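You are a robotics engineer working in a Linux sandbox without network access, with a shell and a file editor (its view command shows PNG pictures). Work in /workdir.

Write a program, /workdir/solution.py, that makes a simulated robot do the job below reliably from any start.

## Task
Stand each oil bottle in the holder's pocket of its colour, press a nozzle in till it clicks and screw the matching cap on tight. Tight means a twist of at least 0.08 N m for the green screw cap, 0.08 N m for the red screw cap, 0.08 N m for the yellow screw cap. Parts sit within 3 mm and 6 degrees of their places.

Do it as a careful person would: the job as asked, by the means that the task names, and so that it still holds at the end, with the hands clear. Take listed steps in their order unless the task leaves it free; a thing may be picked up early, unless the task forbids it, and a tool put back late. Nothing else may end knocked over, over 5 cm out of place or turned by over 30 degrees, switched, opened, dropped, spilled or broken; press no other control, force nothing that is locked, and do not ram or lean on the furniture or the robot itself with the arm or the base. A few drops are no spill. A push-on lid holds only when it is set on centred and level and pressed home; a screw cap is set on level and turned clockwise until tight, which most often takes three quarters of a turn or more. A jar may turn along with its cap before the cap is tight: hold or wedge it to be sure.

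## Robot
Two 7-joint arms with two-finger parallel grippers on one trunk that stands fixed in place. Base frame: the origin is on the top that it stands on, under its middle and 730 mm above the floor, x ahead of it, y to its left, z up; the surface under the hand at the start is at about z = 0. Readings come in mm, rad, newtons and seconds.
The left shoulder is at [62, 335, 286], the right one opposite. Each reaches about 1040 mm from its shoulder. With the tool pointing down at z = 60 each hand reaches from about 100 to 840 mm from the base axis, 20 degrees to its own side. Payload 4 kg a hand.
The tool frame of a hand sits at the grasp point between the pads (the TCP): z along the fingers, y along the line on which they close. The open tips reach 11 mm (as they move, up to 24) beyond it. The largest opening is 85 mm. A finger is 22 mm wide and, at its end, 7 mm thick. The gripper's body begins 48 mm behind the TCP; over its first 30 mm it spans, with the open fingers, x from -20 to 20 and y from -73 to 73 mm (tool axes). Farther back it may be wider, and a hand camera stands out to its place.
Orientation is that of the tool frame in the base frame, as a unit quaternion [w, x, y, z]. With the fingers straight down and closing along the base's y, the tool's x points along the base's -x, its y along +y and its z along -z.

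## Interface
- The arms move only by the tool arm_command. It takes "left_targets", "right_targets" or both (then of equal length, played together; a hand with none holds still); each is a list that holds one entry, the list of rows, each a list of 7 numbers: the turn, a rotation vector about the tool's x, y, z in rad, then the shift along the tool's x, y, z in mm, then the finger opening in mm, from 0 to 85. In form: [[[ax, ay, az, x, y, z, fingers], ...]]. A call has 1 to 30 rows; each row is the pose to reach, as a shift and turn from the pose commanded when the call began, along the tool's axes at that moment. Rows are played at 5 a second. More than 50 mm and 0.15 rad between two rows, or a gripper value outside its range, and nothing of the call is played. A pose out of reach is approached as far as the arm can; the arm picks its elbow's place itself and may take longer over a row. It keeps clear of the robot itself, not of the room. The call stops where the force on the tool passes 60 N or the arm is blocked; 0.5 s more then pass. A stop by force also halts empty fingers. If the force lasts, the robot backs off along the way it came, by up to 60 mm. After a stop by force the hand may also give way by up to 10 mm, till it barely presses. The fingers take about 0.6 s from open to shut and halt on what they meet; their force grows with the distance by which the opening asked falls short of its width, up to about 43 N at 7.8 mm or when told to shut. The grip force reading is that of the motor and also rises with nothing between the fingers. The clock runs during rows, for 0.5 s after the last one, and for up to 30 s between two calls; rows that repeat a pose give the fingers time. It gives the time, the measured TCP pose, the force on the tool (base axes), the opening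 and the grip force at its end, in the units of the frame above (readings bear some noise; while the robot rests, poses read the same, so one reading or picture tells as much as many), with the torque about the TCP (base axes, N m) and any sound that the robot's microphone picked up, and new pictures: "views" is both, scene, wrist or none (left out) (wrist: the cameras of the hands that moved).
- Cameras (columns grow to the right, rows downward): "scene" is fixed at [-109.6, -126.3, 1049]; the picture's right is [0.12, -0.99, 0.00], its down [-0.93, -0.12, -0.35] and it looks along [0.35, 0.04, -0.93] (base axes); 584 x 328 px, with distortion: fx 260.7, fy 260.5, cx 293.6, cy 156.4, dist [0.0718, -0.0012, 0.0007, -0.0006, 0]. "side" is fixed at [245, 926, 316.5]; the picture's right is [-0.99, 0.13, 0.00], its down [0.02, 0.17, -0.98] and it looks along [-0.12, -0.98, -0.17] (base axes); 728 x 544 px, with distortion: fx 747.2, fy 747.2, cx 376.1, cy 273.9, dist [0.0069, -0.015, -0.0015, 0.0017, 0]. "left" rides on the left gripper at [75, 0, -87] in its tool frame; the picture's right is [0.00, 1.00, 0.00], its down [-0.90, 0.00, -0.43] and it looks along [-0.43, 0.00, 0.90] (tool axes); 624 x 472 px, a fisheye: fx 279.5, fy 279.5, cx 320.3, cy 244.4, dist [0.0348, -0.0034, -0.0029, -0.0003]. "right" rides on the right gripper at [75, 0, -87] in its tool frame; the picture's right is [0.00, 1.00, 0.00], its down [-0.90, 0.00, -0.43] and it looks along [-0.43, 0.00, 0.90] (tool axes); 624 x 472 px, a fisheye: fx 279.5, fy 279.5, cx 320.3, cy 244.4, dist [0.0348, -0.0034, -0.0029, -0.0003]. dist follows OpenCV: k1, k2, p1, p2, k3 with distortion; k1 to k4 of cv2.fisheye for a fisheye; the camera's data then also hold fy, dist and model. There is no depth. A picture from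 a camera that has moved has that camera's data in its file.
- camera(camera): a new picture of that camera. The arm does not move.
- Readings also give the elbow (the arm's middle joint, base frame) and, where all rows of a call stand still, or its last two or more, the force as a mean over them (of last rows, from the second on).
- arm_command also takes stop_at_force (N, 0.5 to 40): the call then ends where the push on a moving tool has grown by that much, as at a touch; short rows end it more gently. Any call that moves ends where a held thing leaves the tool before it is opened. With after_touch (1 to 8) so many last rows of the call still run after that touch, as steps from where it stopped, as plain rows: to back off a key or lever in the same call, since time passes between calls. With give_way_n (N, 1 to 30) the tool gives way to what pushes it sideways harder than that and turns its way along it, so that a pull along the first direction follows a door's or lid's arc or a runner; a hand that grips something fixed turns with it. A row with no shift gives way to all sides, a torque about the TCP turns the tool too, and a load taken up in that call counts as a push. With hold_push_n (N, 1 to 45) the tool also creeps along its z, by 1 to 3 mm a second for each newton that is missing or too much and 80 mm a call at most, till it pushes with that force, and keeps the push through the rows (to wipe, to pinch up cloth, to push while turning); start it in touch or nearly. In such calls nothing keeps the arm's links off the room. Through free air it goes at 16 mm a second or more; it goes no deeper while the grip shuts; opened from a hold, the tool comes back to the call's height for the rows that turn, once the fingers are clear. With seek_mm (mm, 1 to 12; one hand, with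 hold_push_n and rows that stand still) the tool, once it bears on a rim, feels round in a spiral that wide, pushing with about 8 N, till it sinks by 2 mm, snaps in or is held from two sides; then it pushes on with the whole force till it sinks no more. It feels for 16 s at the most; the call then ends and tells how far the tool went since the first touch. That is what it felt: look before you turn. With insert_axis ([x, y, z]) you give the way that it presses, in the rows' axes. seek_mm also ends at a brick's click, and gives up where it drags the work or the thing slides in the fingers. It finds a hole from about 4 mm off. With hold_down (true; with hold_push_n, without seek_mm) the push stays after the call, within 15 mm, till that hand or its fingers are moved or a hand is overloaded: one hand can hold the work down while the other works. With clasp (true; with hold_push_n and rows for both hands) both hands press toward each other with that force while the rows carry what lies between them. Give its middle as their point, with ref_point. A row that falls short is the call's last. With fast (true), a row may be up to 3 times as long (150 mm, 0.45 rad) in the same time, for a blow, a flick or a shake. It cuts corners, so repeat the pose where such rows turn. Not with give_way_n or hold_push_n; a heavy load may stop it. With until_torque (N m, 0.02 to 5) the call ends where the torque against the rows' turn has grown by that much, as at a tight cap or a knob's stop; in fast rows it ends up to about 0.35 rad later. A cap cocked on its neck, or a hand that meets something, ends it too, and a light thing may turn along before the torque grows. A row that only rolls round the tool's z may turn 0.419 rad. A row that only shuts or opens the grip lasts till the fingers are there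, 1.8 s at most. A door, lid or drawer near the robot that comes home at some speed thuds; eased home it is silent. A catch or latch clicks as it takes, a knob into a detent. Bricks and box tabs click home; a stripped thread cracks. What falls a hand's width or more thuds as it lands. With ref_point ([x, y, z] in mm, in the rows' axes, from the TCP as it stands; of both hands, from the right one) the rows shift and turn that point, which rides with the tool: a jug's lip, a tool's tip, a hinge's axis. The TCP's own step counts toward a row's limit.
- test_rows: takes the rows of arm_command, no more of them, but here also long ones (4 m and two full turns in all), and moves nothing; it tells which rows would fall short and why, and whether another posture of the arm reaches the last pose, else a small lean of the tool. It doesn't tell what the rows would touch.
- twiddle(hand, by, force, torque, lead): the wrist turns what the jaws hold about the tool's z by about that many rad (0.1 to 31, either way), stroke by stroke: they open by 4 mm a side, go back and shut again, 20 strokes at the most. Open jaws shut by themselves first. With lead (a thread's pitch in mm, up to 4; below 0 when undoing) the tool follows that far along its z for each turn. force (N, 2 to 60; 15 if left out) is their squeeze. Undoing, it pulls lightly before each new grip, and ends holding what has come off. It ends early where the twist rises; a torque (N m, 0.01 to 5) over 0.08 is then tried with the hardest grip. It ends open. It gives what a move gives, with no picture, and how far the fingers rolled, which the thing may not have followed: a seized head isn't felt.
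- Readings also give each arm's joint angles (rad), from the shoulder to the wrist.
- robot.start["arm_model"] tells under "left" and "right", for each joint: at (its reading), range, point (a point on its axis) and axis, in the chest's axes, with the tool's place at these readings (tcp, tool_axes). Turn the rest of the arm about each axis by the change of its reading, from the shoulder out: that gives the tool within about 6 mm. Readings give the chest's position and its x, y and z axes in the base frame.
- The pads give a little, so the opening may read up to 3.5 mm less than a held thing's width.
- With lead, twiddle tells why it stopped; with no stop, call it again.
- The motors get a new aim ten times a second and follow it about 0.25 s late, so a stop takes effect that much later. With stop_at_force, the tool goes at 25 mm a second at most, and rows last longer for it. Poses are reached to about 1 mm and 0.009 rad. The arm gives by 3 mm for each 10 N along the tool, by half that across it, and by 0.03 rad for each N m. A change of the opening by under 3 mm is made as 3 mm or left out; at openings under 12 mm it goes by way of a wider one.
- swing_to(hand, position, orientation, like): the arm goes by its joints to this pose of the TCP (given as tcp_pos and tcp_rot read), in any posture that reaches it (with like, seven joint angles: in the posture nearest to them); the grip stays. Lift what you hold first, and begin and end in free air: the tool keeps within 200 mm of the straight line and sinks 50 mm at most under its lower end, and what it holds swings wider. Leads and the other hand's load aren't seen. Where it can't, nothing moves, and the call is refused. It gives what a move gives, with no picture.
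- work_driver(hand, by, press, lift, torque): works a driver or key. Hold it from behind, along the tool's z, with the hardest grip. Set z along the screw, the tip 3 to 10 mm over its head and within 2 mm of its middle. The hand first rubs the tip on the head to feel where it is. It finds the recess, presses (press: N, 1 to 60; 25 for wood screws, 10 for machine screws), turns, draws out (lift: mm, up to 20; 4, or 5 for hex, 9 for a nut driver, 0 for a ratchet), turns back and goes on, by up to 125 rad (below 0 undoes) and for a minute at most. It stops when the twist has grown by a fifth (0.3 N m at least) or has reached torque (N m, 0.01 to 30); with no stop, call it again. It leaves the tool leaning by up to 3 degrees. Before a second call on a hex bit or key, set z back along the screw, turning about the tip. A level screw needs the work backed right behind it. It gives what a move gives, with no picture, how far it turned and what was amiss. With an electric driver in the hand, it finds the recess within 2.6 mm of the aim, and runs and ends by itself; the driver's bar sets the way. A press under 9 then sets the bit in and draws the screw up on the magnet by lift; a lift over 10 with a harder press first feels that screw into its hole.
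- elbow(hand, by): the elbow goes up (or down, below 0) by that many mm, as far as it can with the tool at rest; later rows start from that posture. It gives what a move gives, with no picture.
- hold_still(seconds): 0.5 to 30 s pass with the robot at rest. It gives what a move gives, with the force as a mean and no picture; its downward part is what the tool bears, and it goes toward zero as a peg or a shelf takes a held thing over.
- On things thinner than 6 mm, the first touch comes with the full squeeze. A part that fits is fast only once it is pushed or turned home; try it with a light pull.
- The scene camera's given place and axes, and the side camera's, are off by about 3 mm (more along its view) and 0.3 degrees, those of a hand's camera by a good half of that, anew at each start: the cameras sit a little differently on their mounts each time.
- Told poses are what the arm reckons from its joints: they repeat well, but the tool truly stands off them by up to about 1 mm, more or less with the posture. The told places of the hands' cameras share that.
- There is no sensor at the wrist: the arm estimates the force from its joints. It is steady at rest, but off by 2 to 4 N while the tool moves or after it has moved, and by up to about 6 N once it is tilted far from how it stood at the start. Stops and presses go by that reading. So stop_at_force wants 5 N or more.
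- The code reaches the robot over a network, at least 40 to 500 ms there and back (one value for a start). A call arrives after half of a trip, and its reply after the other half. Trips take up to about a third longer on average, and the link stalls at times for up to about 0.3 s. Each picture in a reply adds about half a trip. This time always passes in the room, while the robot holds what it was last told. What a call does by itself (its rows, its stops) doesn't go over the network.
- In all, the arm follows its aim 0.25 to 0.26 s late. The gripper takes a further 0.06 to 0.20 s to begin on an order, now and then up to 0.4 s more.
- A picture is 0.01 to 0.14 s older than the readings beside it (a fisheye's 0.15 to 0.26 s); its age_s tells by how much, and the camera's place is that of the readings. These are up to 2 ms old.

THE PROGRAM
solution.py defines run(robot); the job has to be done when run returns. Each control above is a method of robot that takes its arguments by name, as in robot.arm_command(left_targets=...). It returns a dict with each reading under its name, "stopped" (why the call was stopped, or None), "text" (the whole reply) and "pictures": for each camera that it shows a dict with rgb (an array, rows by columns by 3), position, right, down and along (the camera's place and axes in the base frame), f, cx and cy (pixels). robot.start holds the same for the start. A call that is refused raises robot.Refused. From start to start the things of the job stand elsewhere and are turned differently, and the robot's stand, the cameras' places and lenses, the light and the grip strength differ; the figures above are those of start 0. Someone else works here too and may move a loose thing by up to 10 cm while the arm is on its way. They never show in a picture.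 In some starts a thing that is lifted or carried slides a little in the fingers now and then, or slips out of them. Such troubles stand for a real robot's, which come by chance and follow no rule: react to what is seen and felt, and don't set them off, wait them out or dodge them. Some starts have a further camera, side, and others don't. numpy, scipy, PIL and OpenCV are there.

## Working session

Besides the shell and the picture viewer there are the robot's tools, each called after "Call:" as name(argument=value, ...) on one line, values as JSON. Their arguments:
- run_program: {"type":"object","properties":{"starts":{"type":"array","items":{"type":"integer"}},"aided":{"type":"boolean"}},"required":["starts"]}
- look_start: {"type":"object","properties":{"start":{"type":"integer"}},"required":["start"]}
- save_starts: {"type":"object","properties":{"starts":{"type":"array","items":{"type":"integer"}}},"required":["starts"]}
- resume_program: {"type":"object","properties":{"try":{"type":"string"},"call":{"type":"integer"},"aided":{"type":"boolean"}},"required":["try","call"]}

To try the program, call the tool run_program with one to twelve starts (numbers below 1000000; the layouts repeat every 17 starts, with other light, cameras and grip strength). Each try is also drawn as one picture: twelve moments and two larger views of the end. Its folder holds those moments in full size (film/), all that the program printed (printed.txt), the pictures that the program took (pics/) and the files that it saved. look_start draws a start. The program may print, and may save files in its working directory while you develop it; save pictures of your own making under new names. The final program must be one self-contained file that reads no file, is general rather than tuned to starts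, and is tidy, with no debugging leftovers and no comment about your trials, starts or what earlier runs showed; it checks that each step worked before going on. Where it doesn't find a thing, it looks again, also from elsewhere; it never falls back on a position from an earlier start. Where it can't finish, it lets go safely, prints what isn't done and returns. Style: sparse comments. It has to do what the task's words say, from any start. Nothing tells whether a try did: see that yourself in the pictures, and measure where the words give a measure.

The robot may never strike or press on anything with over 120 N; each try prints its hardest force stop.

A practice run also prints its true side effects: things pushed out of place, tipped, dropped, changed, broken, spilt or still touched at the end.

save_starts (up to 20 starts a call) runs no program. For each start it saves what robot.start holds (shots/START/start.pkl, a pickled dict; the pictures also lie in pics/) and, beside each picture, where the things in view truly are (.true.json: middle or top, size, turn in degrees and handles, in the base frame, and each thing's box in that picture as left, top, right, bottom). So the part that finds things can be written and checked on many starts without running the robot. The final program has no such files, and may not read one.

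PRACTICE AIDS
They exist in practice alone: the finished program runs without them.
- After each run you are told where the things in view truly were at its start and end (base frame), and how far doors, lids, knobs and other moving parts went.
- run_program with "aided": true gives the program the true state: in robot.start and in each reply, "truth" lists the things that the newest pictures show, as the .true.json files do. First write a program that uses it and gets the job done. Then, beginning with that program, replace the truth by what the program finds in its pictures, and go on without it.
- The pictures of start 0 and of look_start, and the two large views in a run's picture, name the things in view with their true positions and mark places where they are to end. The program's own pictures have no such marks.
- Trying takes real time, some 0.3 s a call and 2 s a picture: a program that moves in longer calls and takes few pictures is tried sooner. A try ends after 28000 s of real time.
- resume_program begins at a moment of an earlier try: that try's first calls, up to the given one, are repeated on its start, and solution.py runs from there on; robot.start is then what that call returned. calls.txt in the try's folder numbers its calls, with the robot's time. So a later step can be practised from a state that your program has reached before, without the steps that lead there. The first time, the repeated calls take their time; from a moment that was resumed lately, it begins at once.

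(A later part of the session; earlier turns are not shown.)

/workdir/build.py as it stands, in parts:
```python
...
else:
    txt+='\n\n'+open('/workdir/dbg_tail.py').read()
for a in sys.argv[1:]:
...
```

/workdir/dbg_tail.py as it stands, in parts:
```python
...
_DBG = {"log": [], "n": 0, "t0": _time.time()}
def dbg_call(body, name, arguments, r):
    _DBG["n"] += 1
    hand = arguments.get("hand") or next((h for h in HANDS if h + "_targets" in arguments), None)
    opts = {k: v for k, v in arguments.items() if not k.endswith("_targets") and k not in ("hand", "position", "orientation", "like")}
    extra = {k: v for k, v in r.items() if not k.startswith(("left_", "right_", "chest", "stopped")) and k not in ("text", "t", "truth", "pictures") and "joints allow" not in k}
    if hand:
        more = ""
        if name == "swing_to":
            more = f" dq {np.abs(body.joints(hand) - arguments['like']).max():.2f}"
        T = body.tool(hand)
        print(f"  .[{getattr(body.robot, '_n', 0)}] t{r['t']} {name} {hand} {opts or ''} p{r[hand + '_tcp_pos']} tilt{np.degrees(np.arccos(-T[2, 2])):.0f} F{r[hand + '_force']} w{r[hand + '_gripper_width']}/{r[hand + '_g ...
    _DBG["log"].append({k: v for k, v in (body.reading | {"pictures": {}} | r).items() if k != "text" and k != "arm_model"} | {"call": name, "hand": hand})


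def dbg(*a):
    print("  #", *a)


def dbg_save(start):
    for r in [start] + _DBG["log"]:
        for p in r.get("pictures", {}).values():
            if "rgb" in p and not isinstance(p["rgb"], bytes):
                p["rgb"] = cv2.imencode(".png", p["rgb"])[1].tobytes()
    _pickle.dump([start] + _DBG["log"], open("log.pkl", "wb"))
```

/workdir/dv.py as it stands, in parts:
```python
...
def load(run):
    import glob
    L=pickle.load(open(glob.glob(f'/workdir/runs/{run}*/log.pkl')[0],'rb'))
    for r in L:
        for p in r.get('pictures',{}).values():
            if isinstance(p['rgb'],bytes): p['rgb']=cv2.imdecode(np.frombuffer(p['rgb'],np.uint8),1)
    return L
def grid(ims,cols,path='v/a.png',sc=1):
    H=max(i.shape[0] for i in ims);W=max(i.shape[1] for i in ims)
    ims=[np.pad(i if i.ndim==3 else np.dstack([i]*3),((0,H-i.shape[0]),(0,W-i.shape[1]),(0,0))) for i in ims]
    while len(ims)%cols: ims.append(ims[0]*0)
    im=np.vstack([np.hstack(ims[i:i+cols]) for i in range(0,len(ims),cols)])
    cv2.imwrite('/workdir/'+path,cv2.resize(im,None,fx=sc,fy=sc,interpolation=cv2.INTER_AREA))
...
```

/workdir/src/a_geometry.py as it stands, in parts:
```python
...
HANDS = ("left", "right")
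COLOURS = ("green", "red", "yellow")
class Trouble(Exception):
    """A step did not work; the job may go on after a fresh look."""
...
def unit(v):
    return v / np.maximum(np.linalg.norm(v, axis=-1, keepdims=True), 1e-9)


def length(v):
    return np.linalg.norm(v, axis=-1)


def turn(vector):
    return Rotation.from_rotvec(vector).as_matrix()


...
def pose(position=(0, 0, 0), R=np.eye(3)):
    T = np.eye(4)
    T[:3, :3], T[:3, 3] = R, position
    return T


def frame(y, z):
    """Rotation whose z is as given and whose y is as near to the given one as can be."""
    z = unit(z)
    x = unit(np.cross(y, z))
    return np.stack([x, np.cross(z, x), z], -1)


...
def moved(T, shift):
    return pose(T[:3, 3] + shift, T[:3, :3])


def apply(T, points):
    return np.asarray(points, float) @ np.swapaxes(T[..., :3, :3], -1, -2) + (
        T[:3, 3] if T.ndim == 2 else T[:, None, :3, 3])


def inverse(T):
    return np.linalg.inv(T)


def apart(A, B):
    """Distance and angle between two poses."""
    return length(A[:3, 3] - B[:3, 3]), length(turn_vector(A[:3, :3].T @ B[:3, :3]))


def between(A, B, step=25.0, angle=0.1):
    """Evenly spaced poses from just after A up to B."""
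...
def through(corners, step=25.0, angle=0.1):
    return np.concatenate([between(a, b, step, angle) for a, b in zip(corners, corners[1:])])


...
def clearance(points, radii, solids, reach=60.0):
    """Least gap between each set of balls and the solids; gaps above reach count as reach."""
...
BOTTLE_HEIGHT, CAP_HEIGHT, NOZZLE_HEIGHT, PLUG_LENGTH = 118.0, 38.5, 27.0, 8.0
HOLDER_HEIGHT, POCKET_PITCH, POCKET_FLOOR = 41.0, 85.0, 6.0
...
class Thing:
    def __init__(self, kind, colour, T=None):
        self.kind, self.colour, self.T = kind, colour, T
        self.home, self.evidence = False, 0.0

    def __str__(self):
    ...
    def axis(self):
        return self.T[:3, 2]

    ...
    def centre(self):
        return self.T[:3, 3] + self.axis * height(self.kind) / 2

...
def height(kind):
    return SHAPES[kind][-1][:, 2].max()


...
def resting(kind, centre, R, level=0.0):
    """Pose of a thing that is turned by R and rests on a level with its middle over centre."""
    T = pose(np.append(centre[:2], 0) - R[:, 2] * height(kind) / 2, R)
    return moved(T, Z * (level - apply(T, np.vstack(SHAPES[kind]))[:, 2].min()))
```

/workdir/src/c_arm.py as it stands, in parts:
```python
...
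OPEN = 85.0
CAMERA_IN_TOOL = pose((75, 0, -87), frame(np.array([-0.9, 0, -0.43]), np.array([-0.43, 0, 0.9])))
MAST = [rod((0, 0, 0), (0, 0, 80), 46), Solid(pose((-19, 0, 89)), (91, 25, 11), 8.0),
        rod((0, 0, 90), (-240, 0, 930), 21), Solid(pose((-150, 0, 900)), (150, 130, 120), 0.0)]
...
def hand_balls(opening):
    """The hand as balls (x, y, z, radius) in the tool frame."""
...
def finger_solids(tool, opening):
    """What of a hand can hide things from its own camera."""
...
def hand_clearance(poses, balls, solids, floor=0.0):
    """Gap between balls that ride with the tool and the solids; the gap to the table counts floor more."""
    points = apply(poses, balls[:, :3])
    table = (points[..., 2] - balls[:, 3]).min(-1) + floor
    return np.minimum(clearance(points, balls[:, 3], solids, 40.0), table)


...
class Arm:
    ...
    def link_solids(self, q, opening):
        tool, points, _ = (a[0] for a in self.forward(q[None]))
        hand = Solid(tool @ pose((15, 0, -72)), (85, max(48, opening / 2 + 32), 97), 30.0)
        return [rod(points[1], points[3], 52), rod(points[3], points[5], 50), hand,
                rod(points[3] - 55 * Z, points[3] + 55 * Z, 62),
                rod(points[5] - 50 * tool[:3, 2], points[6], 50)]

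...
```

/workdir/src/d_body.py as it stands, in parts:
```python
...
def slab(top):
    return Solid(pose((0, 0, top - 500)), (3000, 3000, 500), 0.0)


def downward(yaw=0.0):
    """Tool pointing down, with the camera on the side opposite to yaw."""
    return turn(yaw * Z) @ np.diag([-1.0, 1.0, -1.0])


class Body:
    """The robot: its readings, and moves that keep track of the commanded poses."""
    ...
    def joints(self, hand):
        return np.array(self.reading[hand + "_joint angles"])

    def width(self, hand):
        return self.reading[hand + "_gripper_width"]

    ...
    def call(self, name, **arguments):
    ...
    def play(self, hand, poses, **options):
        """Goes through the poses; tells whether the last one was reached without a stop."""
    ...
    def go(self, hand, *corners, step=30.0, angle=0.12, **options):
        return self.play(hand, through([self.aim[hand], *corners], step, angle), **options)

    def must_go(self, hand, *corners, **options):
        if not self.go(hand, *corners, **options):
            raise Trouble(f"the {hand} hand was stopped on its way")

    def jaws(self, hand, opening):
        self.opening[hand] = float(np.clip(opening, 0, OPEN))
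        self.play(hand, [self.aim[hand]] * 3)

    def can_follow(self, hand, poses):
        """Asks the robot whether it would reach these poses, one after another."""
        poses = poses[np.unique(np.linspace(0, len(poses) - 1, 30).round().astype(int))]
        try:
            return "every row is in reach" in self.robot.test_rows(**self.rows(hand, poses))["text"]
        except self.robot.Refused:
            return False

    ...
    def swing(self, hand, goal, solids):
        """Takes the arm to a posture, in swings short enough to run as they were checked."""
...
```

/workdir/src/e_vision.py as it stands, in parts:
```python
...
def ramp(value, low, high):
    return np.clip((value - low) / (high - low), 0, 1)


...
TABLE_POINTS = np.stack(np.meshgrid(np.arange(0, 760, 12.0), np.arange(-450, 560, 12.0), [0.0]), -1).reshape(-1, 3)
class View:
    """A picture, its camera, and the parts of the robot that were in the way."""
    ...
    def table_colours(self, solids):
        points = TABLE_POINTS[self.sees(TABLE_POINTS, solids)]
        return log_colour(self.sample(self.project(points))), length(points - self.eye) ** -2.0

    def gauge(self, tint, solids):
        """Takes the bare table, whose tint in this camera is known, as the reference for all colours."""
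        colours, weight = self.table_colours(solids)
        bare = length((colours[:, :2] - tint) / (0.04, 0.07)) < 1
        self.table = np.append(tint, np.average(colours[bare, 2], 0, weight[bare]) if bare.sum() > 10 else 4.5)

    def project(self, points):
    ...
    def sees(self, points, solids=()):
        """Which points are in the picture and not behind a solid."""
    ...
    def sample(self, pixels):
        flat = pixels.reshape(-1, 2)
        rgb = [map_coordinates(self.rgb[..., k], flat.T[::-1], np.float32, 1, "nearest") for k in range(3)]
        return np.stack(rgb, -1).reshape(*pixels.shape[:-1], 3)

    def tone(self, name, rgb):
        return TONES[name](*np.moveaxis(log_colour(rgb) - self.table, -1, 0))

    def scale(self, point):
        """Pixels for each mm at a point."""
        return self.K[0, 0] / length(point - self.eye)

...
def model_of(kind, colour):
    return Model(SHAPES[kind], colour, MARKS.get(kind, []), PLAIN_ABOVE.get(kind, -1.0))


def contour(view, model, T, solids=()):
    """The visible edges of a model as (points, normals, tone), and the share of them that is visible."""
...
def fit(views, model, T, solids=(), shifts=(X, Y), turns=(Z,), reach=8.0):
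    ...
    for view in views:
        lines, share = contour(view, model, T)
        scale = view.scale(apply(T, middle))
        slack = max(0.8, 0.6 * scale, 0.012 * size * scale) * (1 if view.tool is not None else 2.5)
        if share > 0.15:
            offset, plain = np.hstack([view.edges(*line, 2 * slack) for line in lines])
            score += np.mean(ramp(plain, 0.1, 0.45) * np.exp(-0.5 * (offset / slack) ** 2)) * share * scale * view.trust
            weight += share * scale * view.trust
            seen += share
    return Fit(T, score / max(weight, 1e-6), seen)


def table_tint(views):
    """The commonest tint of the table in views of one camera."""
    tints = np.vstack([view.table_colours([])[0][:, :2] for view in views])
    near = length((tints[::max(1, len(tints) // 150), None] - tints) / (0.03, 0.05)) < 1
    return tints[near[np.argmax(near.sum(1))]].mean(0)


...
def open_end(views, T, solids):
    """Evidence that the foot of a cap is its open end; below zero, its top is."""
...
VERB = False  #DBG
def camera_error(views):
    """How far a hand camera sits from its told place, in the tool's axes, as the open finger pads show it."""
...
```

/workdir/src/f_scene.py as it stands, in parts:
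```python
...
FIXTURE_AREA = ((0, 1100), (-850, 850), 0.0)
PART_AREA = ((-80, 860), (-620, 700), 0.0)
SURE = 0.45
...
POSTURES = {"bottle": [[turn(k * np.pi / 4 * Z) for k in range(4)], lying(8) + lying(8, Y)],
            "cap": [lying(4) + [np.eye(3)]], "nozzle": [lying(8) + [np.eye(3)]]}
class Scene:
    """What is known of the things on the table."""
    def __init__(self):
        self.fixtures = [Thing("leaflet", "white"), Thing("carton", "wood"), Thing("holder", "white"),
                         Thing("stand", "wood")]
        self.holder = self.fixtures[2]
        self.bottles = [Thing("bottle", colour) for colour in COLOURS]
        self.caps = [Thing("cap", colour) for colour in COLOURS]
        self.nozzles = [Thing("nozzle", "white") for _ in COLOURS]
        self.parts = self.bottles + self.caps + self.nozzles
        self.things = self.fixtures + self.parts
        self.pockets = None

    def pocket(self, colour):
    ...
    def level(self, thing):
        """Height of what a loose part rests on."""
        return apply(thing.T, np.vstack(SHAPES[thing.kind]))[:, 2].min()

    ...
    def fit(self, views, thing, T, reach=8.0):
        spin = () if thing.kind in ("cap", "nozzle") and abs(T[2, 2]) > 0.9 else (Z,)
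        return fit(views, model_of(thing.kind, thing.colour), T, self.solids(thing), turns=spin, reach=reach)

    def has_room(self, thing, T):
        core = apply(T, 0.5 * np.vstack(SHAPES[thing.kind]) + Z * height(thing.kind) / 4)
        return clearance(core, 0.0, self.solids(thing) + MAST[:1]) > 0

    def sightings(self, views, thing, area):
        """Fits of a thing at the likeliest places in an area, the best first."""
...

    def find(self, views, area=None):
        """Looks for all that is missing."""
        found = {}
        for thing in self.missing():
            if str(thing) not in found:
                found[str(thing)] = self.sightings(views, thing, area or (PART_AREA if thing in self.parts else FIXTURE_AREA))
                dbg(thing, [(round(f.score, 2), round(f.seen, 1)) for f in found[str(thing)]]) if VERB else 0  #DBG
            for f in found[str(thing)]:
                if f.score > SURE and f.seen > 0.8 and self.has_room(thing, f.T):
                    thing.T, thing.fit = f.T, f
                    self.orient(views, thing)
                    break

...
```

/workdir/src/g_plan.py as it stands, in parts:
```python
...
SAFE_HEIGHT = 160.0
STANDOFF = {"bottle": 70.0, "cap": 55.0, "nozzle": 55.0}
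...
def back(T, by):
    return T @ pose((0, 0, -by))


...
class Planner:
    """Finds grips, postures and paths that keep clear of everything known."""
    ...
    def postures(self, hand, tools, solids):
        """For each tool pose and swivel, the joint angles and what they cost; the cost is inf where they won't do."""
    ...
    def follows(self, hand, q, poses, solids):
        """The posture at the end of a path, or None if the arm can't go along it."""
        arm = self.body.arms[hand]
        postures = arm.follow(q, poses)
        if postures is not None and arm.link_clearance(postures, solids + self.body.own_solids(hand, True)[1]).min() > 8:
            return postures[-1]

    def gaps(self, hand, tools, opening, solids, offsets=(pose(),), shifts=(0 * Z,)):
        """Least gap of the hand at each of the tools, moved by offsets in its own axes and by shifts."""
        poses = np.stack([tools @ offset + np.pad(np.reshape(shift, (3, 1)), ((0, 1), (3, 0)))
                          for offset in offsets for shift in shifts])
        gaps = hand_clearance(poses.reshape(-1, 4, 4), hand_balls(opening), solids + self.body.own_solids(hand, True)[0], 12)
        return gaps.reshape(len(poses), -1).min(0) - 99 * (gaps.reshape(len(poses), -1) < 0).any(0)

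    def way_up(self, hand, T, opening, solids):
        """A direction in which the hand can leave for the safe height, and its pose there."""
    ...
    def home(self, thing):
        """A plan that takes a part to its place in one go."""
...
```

```bash
cd /workdir
python3 - <<'EOF'
p='/workdir/src/a_geometry.py'; s=open(p).read()
s=s.replace('''        self.kind, self.colour, self.T = kind, colour, T
        self.home, self.evidence = False, 0.0
''','''        self.kind, self.colour, self.home = kind, colour, False
        self.T = self.last = T
        self.views, self.evidence = [], 0.0

    def lose(self):
        self.last = self.last if self.T is None else self.T
        self.T, self.views, self.evidence, self.home = None, [], 0.0, False
''')
open(p,'w').write(s)
p='/workdir/src/e_vision.py'; s=open(p).read()
s=s.replace("            seen += share\n","            seen += share * min(1.0, 1.6 * scale if size < 80 else 1) * (view.trust if size < 200 else 1)\n")
s=s.replace('''    tints = np.vstack([view.table_colours([])[0][:, :2] for view in views])
''','''    tints = np.vstack([view.table_colours([])[0][:, :2] for view in views] + [[(0.1, -0.25)]])
    tints = tints[length((tints - (0.1, -0.25)) / (0.17, 0.22)) < 1]
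''')
open(p,'w').write(s)
p='/workdir/src/f_scene.py'; s=open(p).read()
a=s.index("    def find(self")
s=s[:a]+'''    def find(self, views, things=None):
        """Looks for things all over the table."""
        found = {}
        for thing in things or self.missing():
            if str(thing) not in found:
                found[str(thing)] = self.sightings(views, thing, PART_AREA if thing in self.parts else FIXTURE_AREA)
                dbg(thing, [(round(f.score, 2), round(f.seen, 1)) for f in found[str(thing)]]) if VERB else 0  #DBG
            for f in found[str(thing)]:
                if f.score > SURE and f.seen > 0.55 and self.has_room(thing, f.T):
                    thing.T, thing.views, thing.evidence = f.T, [], 0.0
                    self.remember(thing, views)
                    dbg("found", thing, thing.centre.round(1), thing.axis.round(2), round(f.score, 2), round(f.seen, 1))  #DBG
                    break

    def remember(self, thing, views):
        """Keeps the views that show a thing best, and turns a cap's pose end for end if they call for it."""
        model, solids = model_of(thing.kind, thing.colour), self.solids(thing)
        worth = {view: contour(view, model, thing.T, solids)[1] * view.scale(thing.centre) * view.trust
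                 for view in thing.views + views}
        thing.views = [view for view in sorted(worth, key=worth.get, reverse=True)[:4] if worth[view] > 0.02]
        if thing.kind == "cap":
            thing.evidence += open_end(views, thing.T, solids)
            if thing.evidence < 0:
                thing.T, thing.evidence = thing.T @ pose(Z * CAP_HEIGHT, turn(np.pi * Y)), -thing.evidence

    def follow(self, view):
        """Checks all loose things against a new view, and refines their poses or finds where they have gone."""
        for thing in self.things:
            if thing.T is None or thing.home or thing is self.held or view in thing.views:
                continue
            f = self.fit([view], thing, thing.T, 6 if thing in self.parts else 12)
            if f.seen < 0.15 or thing in self.fixtures and f.score < SURE:
                continue
            if thing.kind == "nozzle" and view.scale(thing.centre) > 0.75 and f.seen > 0.6:
                tries = [resting("nozzle", thing.centre, R, self.level(thing)) for R in POSTURES["nozzle"][0]]
                other = max((self.fit([view], thing, T) for T in tries), key=lambda f: f.score)
                if other.score > max(SURE, f.score + 0.05) and other.T[:3, 2] @ thing.axis < 0.9:
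                    f, thing.T, thing.views = other, other.T, []
            shift = length(apply(f.T, Z * height(thing.kind) / 2) - thing.centre)
            if f.score > SURE and shift < (3 + 2 / view.scale(thing.centre) if thing in self.parts else 12):
                self.remember(thing, [view])
                if view in thing.views:
                    thing.T = self.fit(thing.views, thing, thing.T, 4).T
            elif f.seen > 0.7:
                dbg("doubt", thing, round(f.score, 2), round(f.seen, 2), round(shift, 1))  #DBG
                before = thing.T
                self.find([view], [thing])
                if thing.T is before and f.score < 0.3:
                    dbg("lost", thing)  #DBG
                    thing.lose()

    def read_labels(self, views):
        """Tells which pocket has which colour from the labels on the holder's side."""
        solids, places = self.solids(self.holder), (-POCKET_PITCH, 0, POCKET_PITCH)
        votes = np.zeros((3, 3))
        for side, view, (k, x) in itertools.product((1, -1), views, enumerate(places)):
            points = apply(self.holder.T, [(x + dx, side * 35, z) for dx in range(-28, 29, 7) for z in (12, 20, 28)])
            facing = side * unit(view.eye - points.mean(0)) @ self.holder.T[:3, 1]
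            if facing * view.scale(points[0]) > 0.08:
                rgb, seen = view.sample(view.project(points)), view.sees(points, solids)
                votes[k] += [np.mean(view.tone(colour, rgb) * seen) for colour in COLOURS]
        orders = sorted(itertools.permutations(range(3)), key=lambda order: -votes[order, range(3)].sum())
        dbg("labels", votes.round(1).tolist())  #DBG
        if votes[orders[0], range(3)].sum() > votes[orders[1], range(3)].sum() + 0.6:
            self.pockets = {colour: places[k] for colour, k in zip(COLOURS, orders[0])}


'''
s=s.replace("        self.pockets = None\n","        self.pockets = self.held = None\n")
open(p,'w').write(s)
EOF
cat > src/h_eyes.py <<'EOF'
# ---------------------------------------------------------------- looking about

def other_hand(hand):
    return HANDS[hand == "left"]


class Scout:
    """Takes pictures, and takes the empty hands to where they are needed."""

    def __init__(self, body, scene, planner):
        self.body, self.scene, self.planner = body, scene, planner
        self.first_views = {camera: [] for camera in ("scene", *HANDS)}
        self.tints, self.errors, self.visited = {}, {}, []

    def view(self, camera, picture):
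        body, screens = self.body, MAST[:3]
        for hand, arm in body.arms.items():
            links = arm.link_solids(body.joints(hand), body.opening[hand])
            own = links[:2] + finger_solids(body.tool(hand), min(body.width(hand), OPEN))
            screens = screens + arm.column + (own if hand == camera else links)
        view = View(picture, body.tool(camera) if camera in HANDS else None, screens)
        first, fresh = self.first_views[camera], [view]
        if len(first) < 5 and (camera == "scene" or body.width(camera) > OPEN - 1) or not first:
            first.append(view)
            fresh, self.tints[camera] = first, table_tint(first)
            if camera in HANDS:
                self.errors[camera] = camera_error(first)
        for each in fresh:
            each.gauge(self.tints[camera], self.scene.solids())
            if camera in HANDS:
                each.eye = each.told + each.tool[:3, :3] @ self.errors[camera]
        return view

    def picture(self, camera):
        self.body.call("hold_still", seconds=0.5)
        return self.view(camera, self.body.call("camera", camera=camera)["pictures"][camera])

    def look(self, camera):
        view = self.picture(camera)
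        self.scene.follow(view)
        return view

    def ceiling(self):
        """The height above which nothing that is unknown or that someone has moved can stand."""
        return 275.0 if any(thing.T is None and not thing.absent for thing in self.scene.fixtures[:2]) else SAFE_HEIGHT - 25

    def rise(self, hand):
        body, solids = self.body, self.scene.solids(self.scene.held)
        T, balls = body.aim[hand], hand_balls(body.opening[hand])
        if hand_clearance(T[None], balls, [], -self.ceiling())[0] > 20:
            return
        ways = [way for way, _ in self.planner.way_up(hand, T, body.opening[hand], solids)] or [-T[:3, 2], Z]
        lift = self.ceiling() + 45 - (apply(T, balls[:, :3])[:, 2] - balls[:, 3]).min()
        for way in ways:
            goal = moved(T, way / max(way[2], 0.4) * lift)
            if body.can_follow(hand, between(T, goal)) or way is ways[-1]:
                body.go(hand, goal)
                return

    def travel(self, hand, q):
        """Parks the other arm and swings this one, both above everything."""
        solids = self.scene.solids(self.scene.held) + [slab(self.ceiling())]
        for each in HANDS:
            self.rise(each)
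        self.body.park(other_hand(hand), solids)
        self.body.swing(hand, q, solids)
        self.planner.last_hand = hand

    def park(self):
        for hand in HANDS:
            self.rise(hand)
        for hand in sorted(HANDS, key=lambda hand: hand != self.planner.last_hand):
            self.body.park(hand, self.scene.solids() + [slab(self.ceiling())])

    def visit(self, points, weights, facing=None, without=None):
        """Takes a picture from where the points show best, and, where given, from the sides that they face."""
        body, planner, solids = self.body, self.planner, self.scene.solids()
        heights = (330,) if self.ceiling() > 200 else (195, 260, 330)
        tools = np.array([pose(p, downward(a * np.pi / 4)) for a in range(8)
                          for p in itertools.product(range(90, 760, 70), range(-450, 560, 70), heights)])
        cameras = tools @ CAMERA_IN_TOOL

        def worth(cameras):
            rays = points - cameras[:, None, :3, 3]
            value = weights * ramp(280 / length(rays), 0.4, 0.75 if len(points) > 50 else 1.3)
            if facing is not None:
                value = value * ramp(-(unit(rays) * facing).sum(-1), 0.2, 0.65)
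            x, y, z = np.moveaxis(unit(rays) @ cameras[:, :3, :3], -1, 0)
            return value * (z > 0.6) * (y > -0.7) * (y < np.where(np.abs(x) < 0.22, 0.45, 0.1))

        value = worth(cameras).sum(1)
        for eye in self.visited[-6:]:
            value *= 0.3 + 0.7 * ramp(length(cameras[:, :3, 3] - eye), 40, 160)
        index = np.argsort(-value)[:500]
        options = []
        for hand in HANDS:
            q, cost = planner.postures(hand, tools[index], solids + [slab(self.ceiling())])
            cost += 0.3 * np.abs(q - body.joints(hand)).max(-1)
            clear = np.isfinite(cost).any(1) & (planner.gaps(hand, tools[index], OPEN, solids) > 25)
            for i in np.flatnonzero(clear)[:40]:
                k, view, j = np.nanargmin(cost[i]), copy.copy(self.first_views[hand][0]), index[i]
                view.eye, view.R = cameras[j, :3, 3], cameras[j, :3, :3].T
                view.screens = MAST[:3] + finger_solids(tools[j], OPEN) + [s for arm in body.arms.values() for s in arm.column]
                all_ = worth(cameras[j, None])[0]
                share = all_ @ view.sees(points, self.scene.solids(without)) / max(all_.sum(), 1e-9)
                options.append((value[j] * share / (12 + cost[i, k]), hand, j, q[i, k]))
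        for _, hand, j, q in sorted(options, key=lambda option: -option[0])[:5]:
            q = planner.follows(hand, q, [tools[j]], solids)
            if q is not None:
                self.visited.append(cameras[j, :3, 3])
                self.rise(hand)
                if body.opening[hand] < OPEN:
                    body.jaws(hand, OPEN)
                self.travel(hand, q)
                return self.look(hand)
        raise Trouble("no place to look from")

    def search(self, views, looks=10):
        """Looks from more and more places until all things are found."""
        scene, points = self.scene, TABLE_POINTS[::7] + 12 * Z
        for look in range(looks + 1):
            scene.find(views)
            missing = [thing for thing in scene.missing() if not thing.absent]
            if look >= 5:
                for thing in set(missing) & set(scene.fixtures) - {scene.holder}:
                    thing.absent = True
            if not missing or look == looks:
                return
            middle = (300, 0, 0) if scene.holder.T is None else scene.holder.centre
            centres = [middle if thing.last is None else thing.last[:3, 3] for thing in missing]
            spread = [300 if thing.last is None else 110 + 40 * look for thing in missing]
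            weights = sum(np.exp(-0.5 * (length(points - c) / s) ** 2) for c, s in zip(centres, spread))
            weights *= clearance(points[:, None], 0, scene.solids()) > 0
            for view in views:
                weights *= 1 - 0.85 * view.sees(points, scene.solids()) * ramp(view.scale(points), 0.4, 0.65) * view.trust
            views = views + [self.visit(points, weights)]

    def survey(self):
        scene = self.scene
        for hand in HANDS:
            self.view(hand, self.body.robot.start["pictures"][hand])
        self.park()
        views = [self.picture(camera) for camera in ("scene", *HANDS)]
        self.search(views)
        views = [view for first in self.first_views.values() for view in first]
        for _ in range(4):
            if scene.holder.T is not None and scene.pockets is None:
                scene.read_labels(views)
            if scene.holder.T is not None and scene.pockets is None:
                sides = np.array([(x, y, 20) for x in (-POCKET_PITCH, 0, POCKET_PITCH) for y in (-38, 38)])
                facing = np.sign(sides[:, 1:2]) * scene.holder.T[:3, 1]
                weights = sum(np.maximum((unit(v.eye - scene.holder.centre) * facing).sum(1), 0) * v.trust for v in views)
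                views.append(self.visit(apply(scene.holder.T, sides), 1 / (0.5 + weights), facing))

    def inspect(self, thing):
        """Has a closer look at a part as long as it isn't plain which way it points."""
        for _ in range(3):
            if thing.T is None:
                return
            if thing.kind == "cap" and thing.evidence < 0.7:
                facing = np.array([-thing.axis, thing.axis])
                self.visit(thing.centre + 22 * facing, np.ones(2), facing, thing)
            elif max([view.scale(thing.centre) for view in thing.views], default=0) < 0.6:
                self.visit(thing.centre[None], np.ones(1), without=thing)


EOF
sed -i 's/self.kind, self.colour, self.home = kind, colour, False/self.kind, self.colour = kind, colour\n        self.home = self.absent = False/' src/a_geometry.py
cat > src/i_job.py <<'EOF'
# ---------------------------------------------------------------- the job

class Job:
    def __init__(self, robot):
        self.body, self.scene = Body(robot), Scene()
        self.planner = Planner(self.body, self.scene)
        self.scout = Scout(self.body, self.scene, self.planner)

    def take(self, plan):
        """Grips the part and brings it to the start of its path; gives its pose in the tool frame."""
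        body, scene, scout = self.body, self.scene, self.scout
        thing, pick = plan.thing, plan.pick
        hand, planned, standoff = pick.hand, thing.T, STANDOFF[thing.kind]

        def corrected():
            if thing.T is None or apart(thing.T, planned)[0] > 8 or apart(thing.T, planned)[1] > 0.3:
                raise Trouble(f"the {thing} is not where it was")
            return thing.T @ inverse(planned) @ pick.grip.tool

        scout.travel(hand, pick.q)
        scout.look(hand)
        tool = corrected()
        body.opening[hand] = pick.opening
        path = through([body.aim[hand], pick.high, back(tool, standoff)], 30)
        if not body.can_follow(hand, np.concatenate([path, through([path[-1], tool, path[-1]]), plan.path])):
            self.planner.refused.append(pick.grip.tool)
            raise Trouble(f"the {hand} arm can't make that move")
        if not body.play(hand, path):
            raise Trouble(f"the {hand} hand was stopped on its way")
        view = scout.look(hand)
        corrected()
        close = scene.fit([view], thing, thing.T, 3)
        dbg("close", thing, round(close.score, 2), round(close.seen, 2), (close.T - thing.T)[:3, 3].round(1), (close.T - planned)[:3, 3].round(1))  #DBG
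        if close.score > SURE and close.seen > 0.4:
            thing.T = close.T
        tool = corrected()
        body.must_go(hand, back(tool, standoff))
        body.must_go(hand, tool, step=5, stop_at_force=8)
        scout.picture(hand)  #DBG
        body.jaws(hand, 0)
        scout.picture(hand)  #DBG
        dbg("width", body.width(hand), pick.grip.width)  #DBG
        scene.held = thing
        body.must_go(hand, moved(tool, 15 * Z), back(pick.grip.tool, standoff), step=15)
        return inverse(pick.grip.tool) @ pick.grip.T


EOF
cat > exp1.py <<'EOF'
def run(robot):
    import sys,traceback
    job=Job(robot); b,sc,sct,P=job.body,job.scene,job.scout,job.planner
    def say(): print('TEXT',[l for l in b.reading['text'].splitlines() if not l.startswith(('left_','right_','chest','t:','truth'))][:6])
    try:
        sct.survey()
        for t in sc.caps+sc.nozzles: sct.inspect(t)
        print(sct.errors)
        for t in [sc.bottles[0],sc.bottles[1],sc.nozzles[0],sc.nozzles[1],sc.caps[0]]:
            plan=P.home(t) or (t.kind=='nozzle' and P.home(sc.nozzles[2])); t=plan.thing; h=plan.pick.hand; print('=====',t,h)
            held=job.take(plan); sct.picture(h)
            b.play(h,plan.path); sct.picture(h)
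            end=plan.goal@inverse(held); print('end',end[:3,3])
            b.go(h,moved(end,-6*Z),step=4,stop_at_force=6); say(); sct.picture(h)
            if t.kind=='nozzle':
                b.play(h,[b.aim[h]]*10,hold_push_n=30,seek_mm=4,insert_axis=(b.aim[h][:3,:3].T@-Z).tolist()); say(); sct.picture(h)
            b.jaws(h,plan.pick.grip.width+12); t.T=plan.goal; t.home=plan.target or True; sc.held=None
            b.go(h,back(b.aim[h],STANDOFF[t.kind])); v=sct.picture(h)
            if t.kind=='bottle':
                f=fit([v],model_of(t.kind,t.colour),t.T,sc.solids(t),shifts=(X,Y)); print('seated',f.score,(f.T-t.T)[:3,3]); t.T=f.T
            if t.kind=='cap':
                T=b.aim[h]; R=turn(np.cross(T[:3,2],-Z)/max(length(np.cross(T[:3,2],-Z)),1e-9)*np.arccos(-T[2,2]))@T[:3,:3]
                g=pose(t.T[:3,3]+Z*38,R); b.go(h,moved(T,20*Z),back(g,50)); sct.picture(h); b.go(h,g,step=5,stop_at_force=8); sct.picture(h)
                for k in range(2):
                    b.call('twiddle',hand=h,by=12,force=25,torque=0.15,lead=3); say(); b.aim[h]=b.tool(h); b.opening[h]=b.width(h); sct.picture(h)
                b.go(h,back(b.aim[h],50))
        sct.park(); sct.picture('scene')
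    except Exception: traceback.print_exc(file=sys.stdout)
    finally:
        dbg_save(dict(robot.start)); print('real',_time.time()-_DBG['t0'])
EOF
python3 - <<'EOF'
p='/workdir/dbg_tail.py'; s=open(p).read()
s=s.replace("np.arccos(-T[2, 2])","np.arccos(np.clip(-T[2, 2], -1, 1))").replace("    if hand:\n        more","    if hand and name != 'camera':\n        more").replace("getattr(body.robot, '_n', 0)","_DBG['n']")
open(p,'w').write(s)
EOF
python3 build.py exp1.py
```

```text
(no output)
```

Call:
run_program(starts=[6], aided=true)

```text
start 6: the program ran to its end; ended at 504 s after 218 calls; force stops 0; side effects: none; picture: runs/008_start6/film.png
truly, at the start (base frame, mm): amla oil bottle middle [174.0, 358.0, 59.0], turned -47.0 degrees; hibiscus oil bottle middle [352.0, 428.0, 59.0], turned -27.0 degrees; sesame oil bottle middle [346.0, 310.0, 59.0], turned 70.0 degrees; white nozzle middle [173.0, -73.0, 9.0], turned 151.0 degrees; green screw cap middle [137.0, 129.0, 14.0], turned -162.0 degrees; white nozzle middle [75.0, -101.0, 9.0], turned -57.0 degrees; red screw cap middle [377.0, 19.0, 14.0], turned 91.0 degrees; white nozzle middle [251.0, -72.0, 9.0], turned 121.0 degrees; yellow screw cap middle [406.0, 110.0, 14.0], turned -133.0 degrees; leaflet middle [555.0, 110.0, 133.0], turned -87.0 degrees; nozzle stand middle [305.0, -135.0, 7.0], turned -90.0 degrees
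truly, at the end (base frame, mm): amla oil bottle middle [260.0, 215.0, 67.0], turned -94.0 degrees; hibiscus oil bottle middle [260.0, 130.0, 67.0], turned -91.0 degrees; sesame oil bottle middle [346.0, 310.0, 59.0], turned 70.0 degrees; white nozzle middle [173.0, -73.0, 9.0], turned 151.0 degrees; green screw cap middle [-3.0, 299.0, 14.0], turned -139.0 degrees; white nozzle middle [261.0, 130.0, 135.0], turned 27.0 degrees; red screw cap middle [377.0, 19.0, 14.0], turned 91.0 degrees; white nozzle middle [260.0, 215.0, 136.0], turned 144.0 degrees; yellow screw cap middle [406.0, 110.0, 14.0], turned -133.0 degrees; spare carton middle [350.0, -450.0, 100.0], turned -83.0 degrees
 right  p[110.1, 120.9, 79.8] tilt20 F[1.8, 2.0, -2.4] w46.0/0.0  
  # close green cap 0.9 1.0 [ 0.  -0.2  0. ] [ 0.4 -0.5  0. ]
  .[171] t343.1 arm_command right  p[110.1, 121.0, 80.2] tilt20 F[2.0, 2.0, -2.5] w46.0/0.0  
  .[172] t345.9 arm_command right {'stop_at_force': 8} p[128.1, 125.7, 28.4] tilt20 F[1.3, 0.6, 1.4] w46.0/0.2  
  .[175] t348.7 arm_command right  p[128.2, 125.7, 28.6] tilt20 F[1.2, 0.6, 1.5] w28.1/48.6  
  # width 28.1 28.0
  .[178] t351.5 arm_command right  p[110.0, 121.3, 79.8] tilt20 F[0.3, -2.2, -2.8] w28.1/49.0  
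  .[181] t358.7 arm_command right  p[238.7, 189.7, 186.1] tilt69 F[1.7, -0.3, -0.2] w28.1/49.4  
  .[182] t360.1 arm_command right  p[245.3, 213.4, 176.4] tilt70 F[-0.2, 2.3, -0.8] w28.1/48.4  
end [245.48945497 213.62920542 138.471843  ]
  .[185] t362.5 arm_command right {'stop_at_force': 6} p[245.9, 213.7, 176.0] tilt70 F[1.6, 0.8, -2.1] w28.1/48.5 stopped in row 3 (right hand): the force on the tool changed by as muc 
TEXT ["right joints allow a turn about the tool's z of: [3.491, -2.443]", "stopped in row 3 (right hand): the force on the tool changed by as much as was asked; the commanded pose now lies on the row's line, as far along as the tool got"]
  .[188] t365.3 arm_command right  p[245.7, 213.7, 176.1] tilt70 F[1.6, 0.8, -2.0] w40.3/0.1  
  .[189] t366.3 arm_command right  p[195.1, 200.5, 195.3] tilt70 F[1.2, 2.2, -0.4] w40.3/0.1  {'heard': 'thud'}
  .[192] t370.5 arm_command right  p[258.7, 217.0, 199.6] tilt0 F[0.5, -0.9, -0.7] w40.3/0.0  
  .[195] t374.7 arm_command right {'stop_at_force': 8} p[258.7, 217.1, 148.6] tilt0 F[-0.1, -0.8, -0.3] w40.3/0.0  
  .[198] t430.0 twiddle right {'by': 12, 'force': 25, 'torque': 0.15, 'lead': 3} p[260.1, 214.6, 149.8] tilt0 F[3.3, -1.5, -0.9] w25.8/0.1  {'fingers rolled': 12.008, 'strokes': 5}
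TEXT ['fingers rolled: 12.008', 'strokes: 5']
  .[201] t484.0 twiddle right {'by': 12, 'force': 25, 'torque': 0.15, 'lead': 3} p[260.4, 214.8, 150.8] tilt0 F[-0.4, 0.6, -2.4] w25.8/0.1  {'fingers rolled': 12.008, 'strokes': 5}
TEXT ['fingers rolled: 12.008', 'strokes: 5']
  .[204] t486.3 arm_command right  p[259.9, 214.6, 201.3] tilt0 F[1.8, -0.9, -2.4] w25.8/0.1  
  .[205] t491.7 swing_to right  p[478.4, -53.0, 288.2] tilt4 F[0.8, 1.1, -1.1] w25.8/0.1 dq 0.01  
  .[206] t497.1 swing_to right  p[468.3, -351.1, 357.6] tilt4 F[0.6, -0.2, -1.9] w25.8/0.2 dq 0.03  
  .[207] t502.6 swing_to right  p[294.8, -530.3, 406.0] tilt0 F[-0.3, 1.3, -2.6] w25.8/0.1 dq 0.27  
real 753.507034778595
```

```bash
cd /workdir && grep -v swing_to runs/008_start6/printed.txt | cut -c1-260 | grep -v "arm_command [a-z]*  p.*[0-9]  $" | head -70
```

```text
  # found white leaflet [553.2 106.9 132.5] [0. 0. 1.] 0.93 0.7
  # found wood carton [ 349.8 -447.1  100. ] [0. 0. 1.] 0.79 1.2
  # found green bottle [172.9 358.1  59. ] [0. 0. 1.] 0.61 1.0
  # found red bottle [351.4 428.3  59. ] [0. 0. 1.] 0.79 1.2
  # found yellow bottle [345.4 309.4  59. ] [0. 0. 1.] 0.84 1.0
  # found white holder [259.5 130.6  20.5] [0. 0. 1.] 0.87 1.0
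  # found wood stand [ 305.1 -135.3    7. ] [0. 0. 1.] 0.88 1.1
  # found green cap [136.5 129.   14.1] [0.96 0.28 0.  ] 0.92 1.2
  # found red cap [376.9  18.8  14.1] [ 0.03 -1.    0.  ] 0.91 1.1
  # found yellow cap [406.  109.6  14.1] [0.69 0.72 0.  ] 0.94 1.1
  # found white nozzle [251.  -72.8   9. ] [ 0.52 -0.85  0.  ] 0.92 1.2
  # found white nozzle [172.1 -73.1   9. ] [-0.49 -0.87  0.  ] 0.92 1.2
  # found white nozzle [  73.7 -101.3    9. ] [-0.85 -0.53  0.  ] 0.9 1.4
  # labels [[0.0, 0.0, 1.0], [0.0, 0.9, 0.0], [1.0, 0.0, 0.0]]
{'left': array([-0.4,  0.6,  1. ]), 'right': array([-2.2 , -0.94,  1.2 ])}
===== green bottle right
  # close green bottle 0.8 1.0 [ 0.7 -0.6  0. ] [ 0.6 -1.   0. ]
  .[45] t116.0 arm_command right {'stop_at_force': 8} p[179.2, 352.4, 89.9] tilt20 F[-0.1, 0.0, -1.3] w46.4/0.0  
  # width 28.1 28.0
end [259.48254463 208.06240246  96.1135663 ]
  .[57] t130.2 arm_command right {'stop_at_force': 6} p[259.7, 207.3, 98.1] tilt20 F[-0.3, -1.8, -0.3] w28.1/48.7 stopped in row 13 (right hand): the force on the tool changed by as mu 
TEXT ["right joints allow a turn about the tool's z of: [1.222, -6.283]", "stopped in row 13 (right hand): the force on the tool changed by as much as was asked; the commanded pose now lies on the row's line, as far along as the tool got"]
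seated 0.760806807654854 [-3.12579870e-01  1.69370842e+00  1.50990331e-14]
===== red bottle left
  # close red bottle 0.83 1.0 [-0.1  0.2  0. ] [-0.3  0.1  0. ]
  .[75] t175.3 arm_command left {'stop_at_force': 8} p[355.8, 427.0, 88.8] tilt10 F[-0.7, 1.8, -3.8] w46.4/0.1  
  # width 28.1 28.0
end [259.16727214 126.57160848  95.33457438]
  .[87] t190.8 arm_command left {'stop_at_force': 6} p[259.5, 126.9, 97.0] tilt10 F[0.1, 0.9, -3.1] w28.1/48.6 stopped in row 13 (left hand): the force on the tool changed by as muc 
TEXT ["left joints allow a turn about the tool's z of: [6.283, -1.745]", "stopped in row 13 (left hand): the force on the tool changed by as much as was asked; the commanded pose now lies on the row's line, as far along as the tool got"]
seated 0.7814619829021233 [ 2.18890755e-01 -5.24933292e-01  2.66453526e-14]
===== white nozzle left
  # doubt white nozzle 0.35 1.0 0.9
  # found white nozzle [-33.9 -44.5   9. ] [0.41 0.91 0.  ] 0.45 0.8
  # close white nozzle 0.47 1.0 [0.  0.3 0. ] [0.5 0.5 0. ]
  .[103] t217.9 arm_command left {'stop_at_force': 8} p[256.9, -82.3, 27.9] tilt20 F[0.2, 2.5, -3.9] w24.7/0.1  
  # width 17.9 18.0
end [264.17409155 235.42445686 141.137789  ]
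  .[115] t231.8 arm_command left {'stop_at_force': 6} p[264.2, 234.4, 148.5] tilt70 F[3.3, 2.1, -4.0] w17.9/48.9 stopped in row 4 (left hand): the force on the tool changed by as much 
TEXT ["left joints allow a turn about the tool's z of: [2.269, -6.283]", "stopped in row 4 (left hand): the force on the tool changed by as much as was asked; the commanded pose now lies on the row's line, as far along as the tool got"]
  .[118] t250.2 arm_command left {'hold_push_n': 30, 'seek_mm': 4, 'insert_axis': [-0.9416018604185941, -0.00225050636393187, 0.3367207621714886]} p[264.9, 235.5, 145.4] tilt71 F[3.0, 1.9, 7.5] w17.9/48.7  {'the left tool went since the first touch': [1.3, 0.7
TEXT ["left joints allow a turn about the tool's z of: [2.269, -6.283]", 'the left tool went since the first touch: [1.3, 0.7, -3.2]']
===== white nozzle left
  # close white nozzle 0.89 1.0 [0.4 0.  0. ] [ 1.4 -0.2  0. ]
  .[137] t278.4 arm_command left {'stop_at_force': 8} p[63.1, -108.7, 27.0] tilt30 F[-2.3, 2.1, -2.8] w36.5/0.1  
  # width 17.9 18.0
end [275.54120993 139.54805248 144.16177838]
  .[149] t291.8 arm_command left {'stop_at_force': 6} p[274.7, 139.9, 151.2] tilt60 F[2.7, 2.7, -3.1] w17.9/49.2 stopped in row 4 (left hand): the force on the tool changed by as much 
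TEXT ["left joints allow a turn about the tool's z of: [2.269, -6.283]", "stopped in row 4 (left hand): the force on the tool changed by as much as was asked; the commanded pose now lies on the row's line, as far along as the tool got"]
  .[152] t310.2 arm_command left {'hold_push_n': 30, 'seek_mm': 4, 'insert_axis': [-0.8670001110591945, 0.0011586175431504697, 0.4983065974164228]} p[275.5, 139.1, 148.5] tilt60 F[2.1, 3.4, 4.7] w17.9/48.9  {'the left tool went since the first touch': [-0.1, -
TEXT ["left joints allow a turn about the tool's z of: [2.269, -6.283]", 'the left tool went since the first touch: [-0.1, -0.5, -1.9]']
===== green cap right
  # close green cap 0.9 1.0 [ 0.  -0.2  0. ] [ 0.4 -0.5  0. ]
  .[172] t345.9 arm_command right {'stop_at_force': 8} p[128.1, 125.7, 28.4] tilt20 F[1.3, 0.6, 1.4] w46.0/0.2  
  # width 28.1 28.0
end [245.48945497 213.62920542 138.471843  ]
  .[185] t362.5 arm_command right {'stop_at_force': 6} p[245.9, 213.7, 176.0] tilt70 F[1.6, 0.8, -2.1] w28.1/48.5 stopped in row 3 (right hand): the force on the tool changed by as muc 
TEXT ["right joints allow a turn about the tool's z of: [3.491, -2.443]", "stopped in row 3 (right hand): the force on the tool changed by as much as was asked; the commanded pose now lies on the row's line, as far along as the tool got"]
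  .[189] t366.3 arm_command right  p[195.1, 200.5, 195.3] tilt70 F[1.2, 2.2, -0.4] w40.3/0.1  {'heard': 'thud'}
  .[195] t374.7 arm_command right {'stop_at_force': 8} p[258.7, 217.1, 148.6] tilt0 F[-0.1, -0.8, -0.3] w40.3/0.0  
  .[198] t430.0 twiddle right {'by': 12, 'force': 25, 'torque': 0.15, 'lead': 3} p[260.1, 214.6, 149.8] tilt0 F[3.3, -1.5, -0.9] w25.8/0.1  {'fingers rolled': 12.008, 'strokes': 5}
TEXT ['fingers rolled: 12.008', 'strokes: 5']
  .[201] t484.0 twiddle right {'by': 12, 'force': 25, 'torque': 0.15, 'lead': 3} p[260.4, 214.8, 150.8] tilt0 F[-0.4, 0.6, -2.4] w25.8/0.1  {'fingers rolled': 12.008, 'strokes': 5}
TEXT ['fingers rolled: 12.008', 'strokes: 5']
real 753.507034778595
```

```bash
cd /workdir && cat > pv.py <<'EOF'
# usage: pv.py run cols scale x0,y0,x1,y1 call...   (shows the picture taken at or after each call number)
import sys,dv,cv2
L=dv.load(sys.argv[1]); cols,sc=int(sys.argv[2]),float(sys.argv[3]); x0,y0,x1,y1=map(int,sys.argv[4].split(',')); ims=[]
for a in sys.argv[5:]:
    k=int(a)
    while not L[k].get('pictures'): k+=1
    im=dv.bgr(next(iter(L[k]['pictures'].values())),g=.8)[y0:y1,x0:x1]; im=cv2.resize(im,None,fx=sc,fy=sc,interpolation=cv2.INTER_CUBIC)
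    cv2.putText(im,str(k),(4,16),0,.55,(255,0,255),2); ims.append(im)
dv.grid(ims,cols)
EOF
python3 pv.py 008 6 1.9 240,230,400,420 104 107 110 113 116 119 138 141 144 147 150 153 173 176 179 183 186 190
```

```text
(no output)
```

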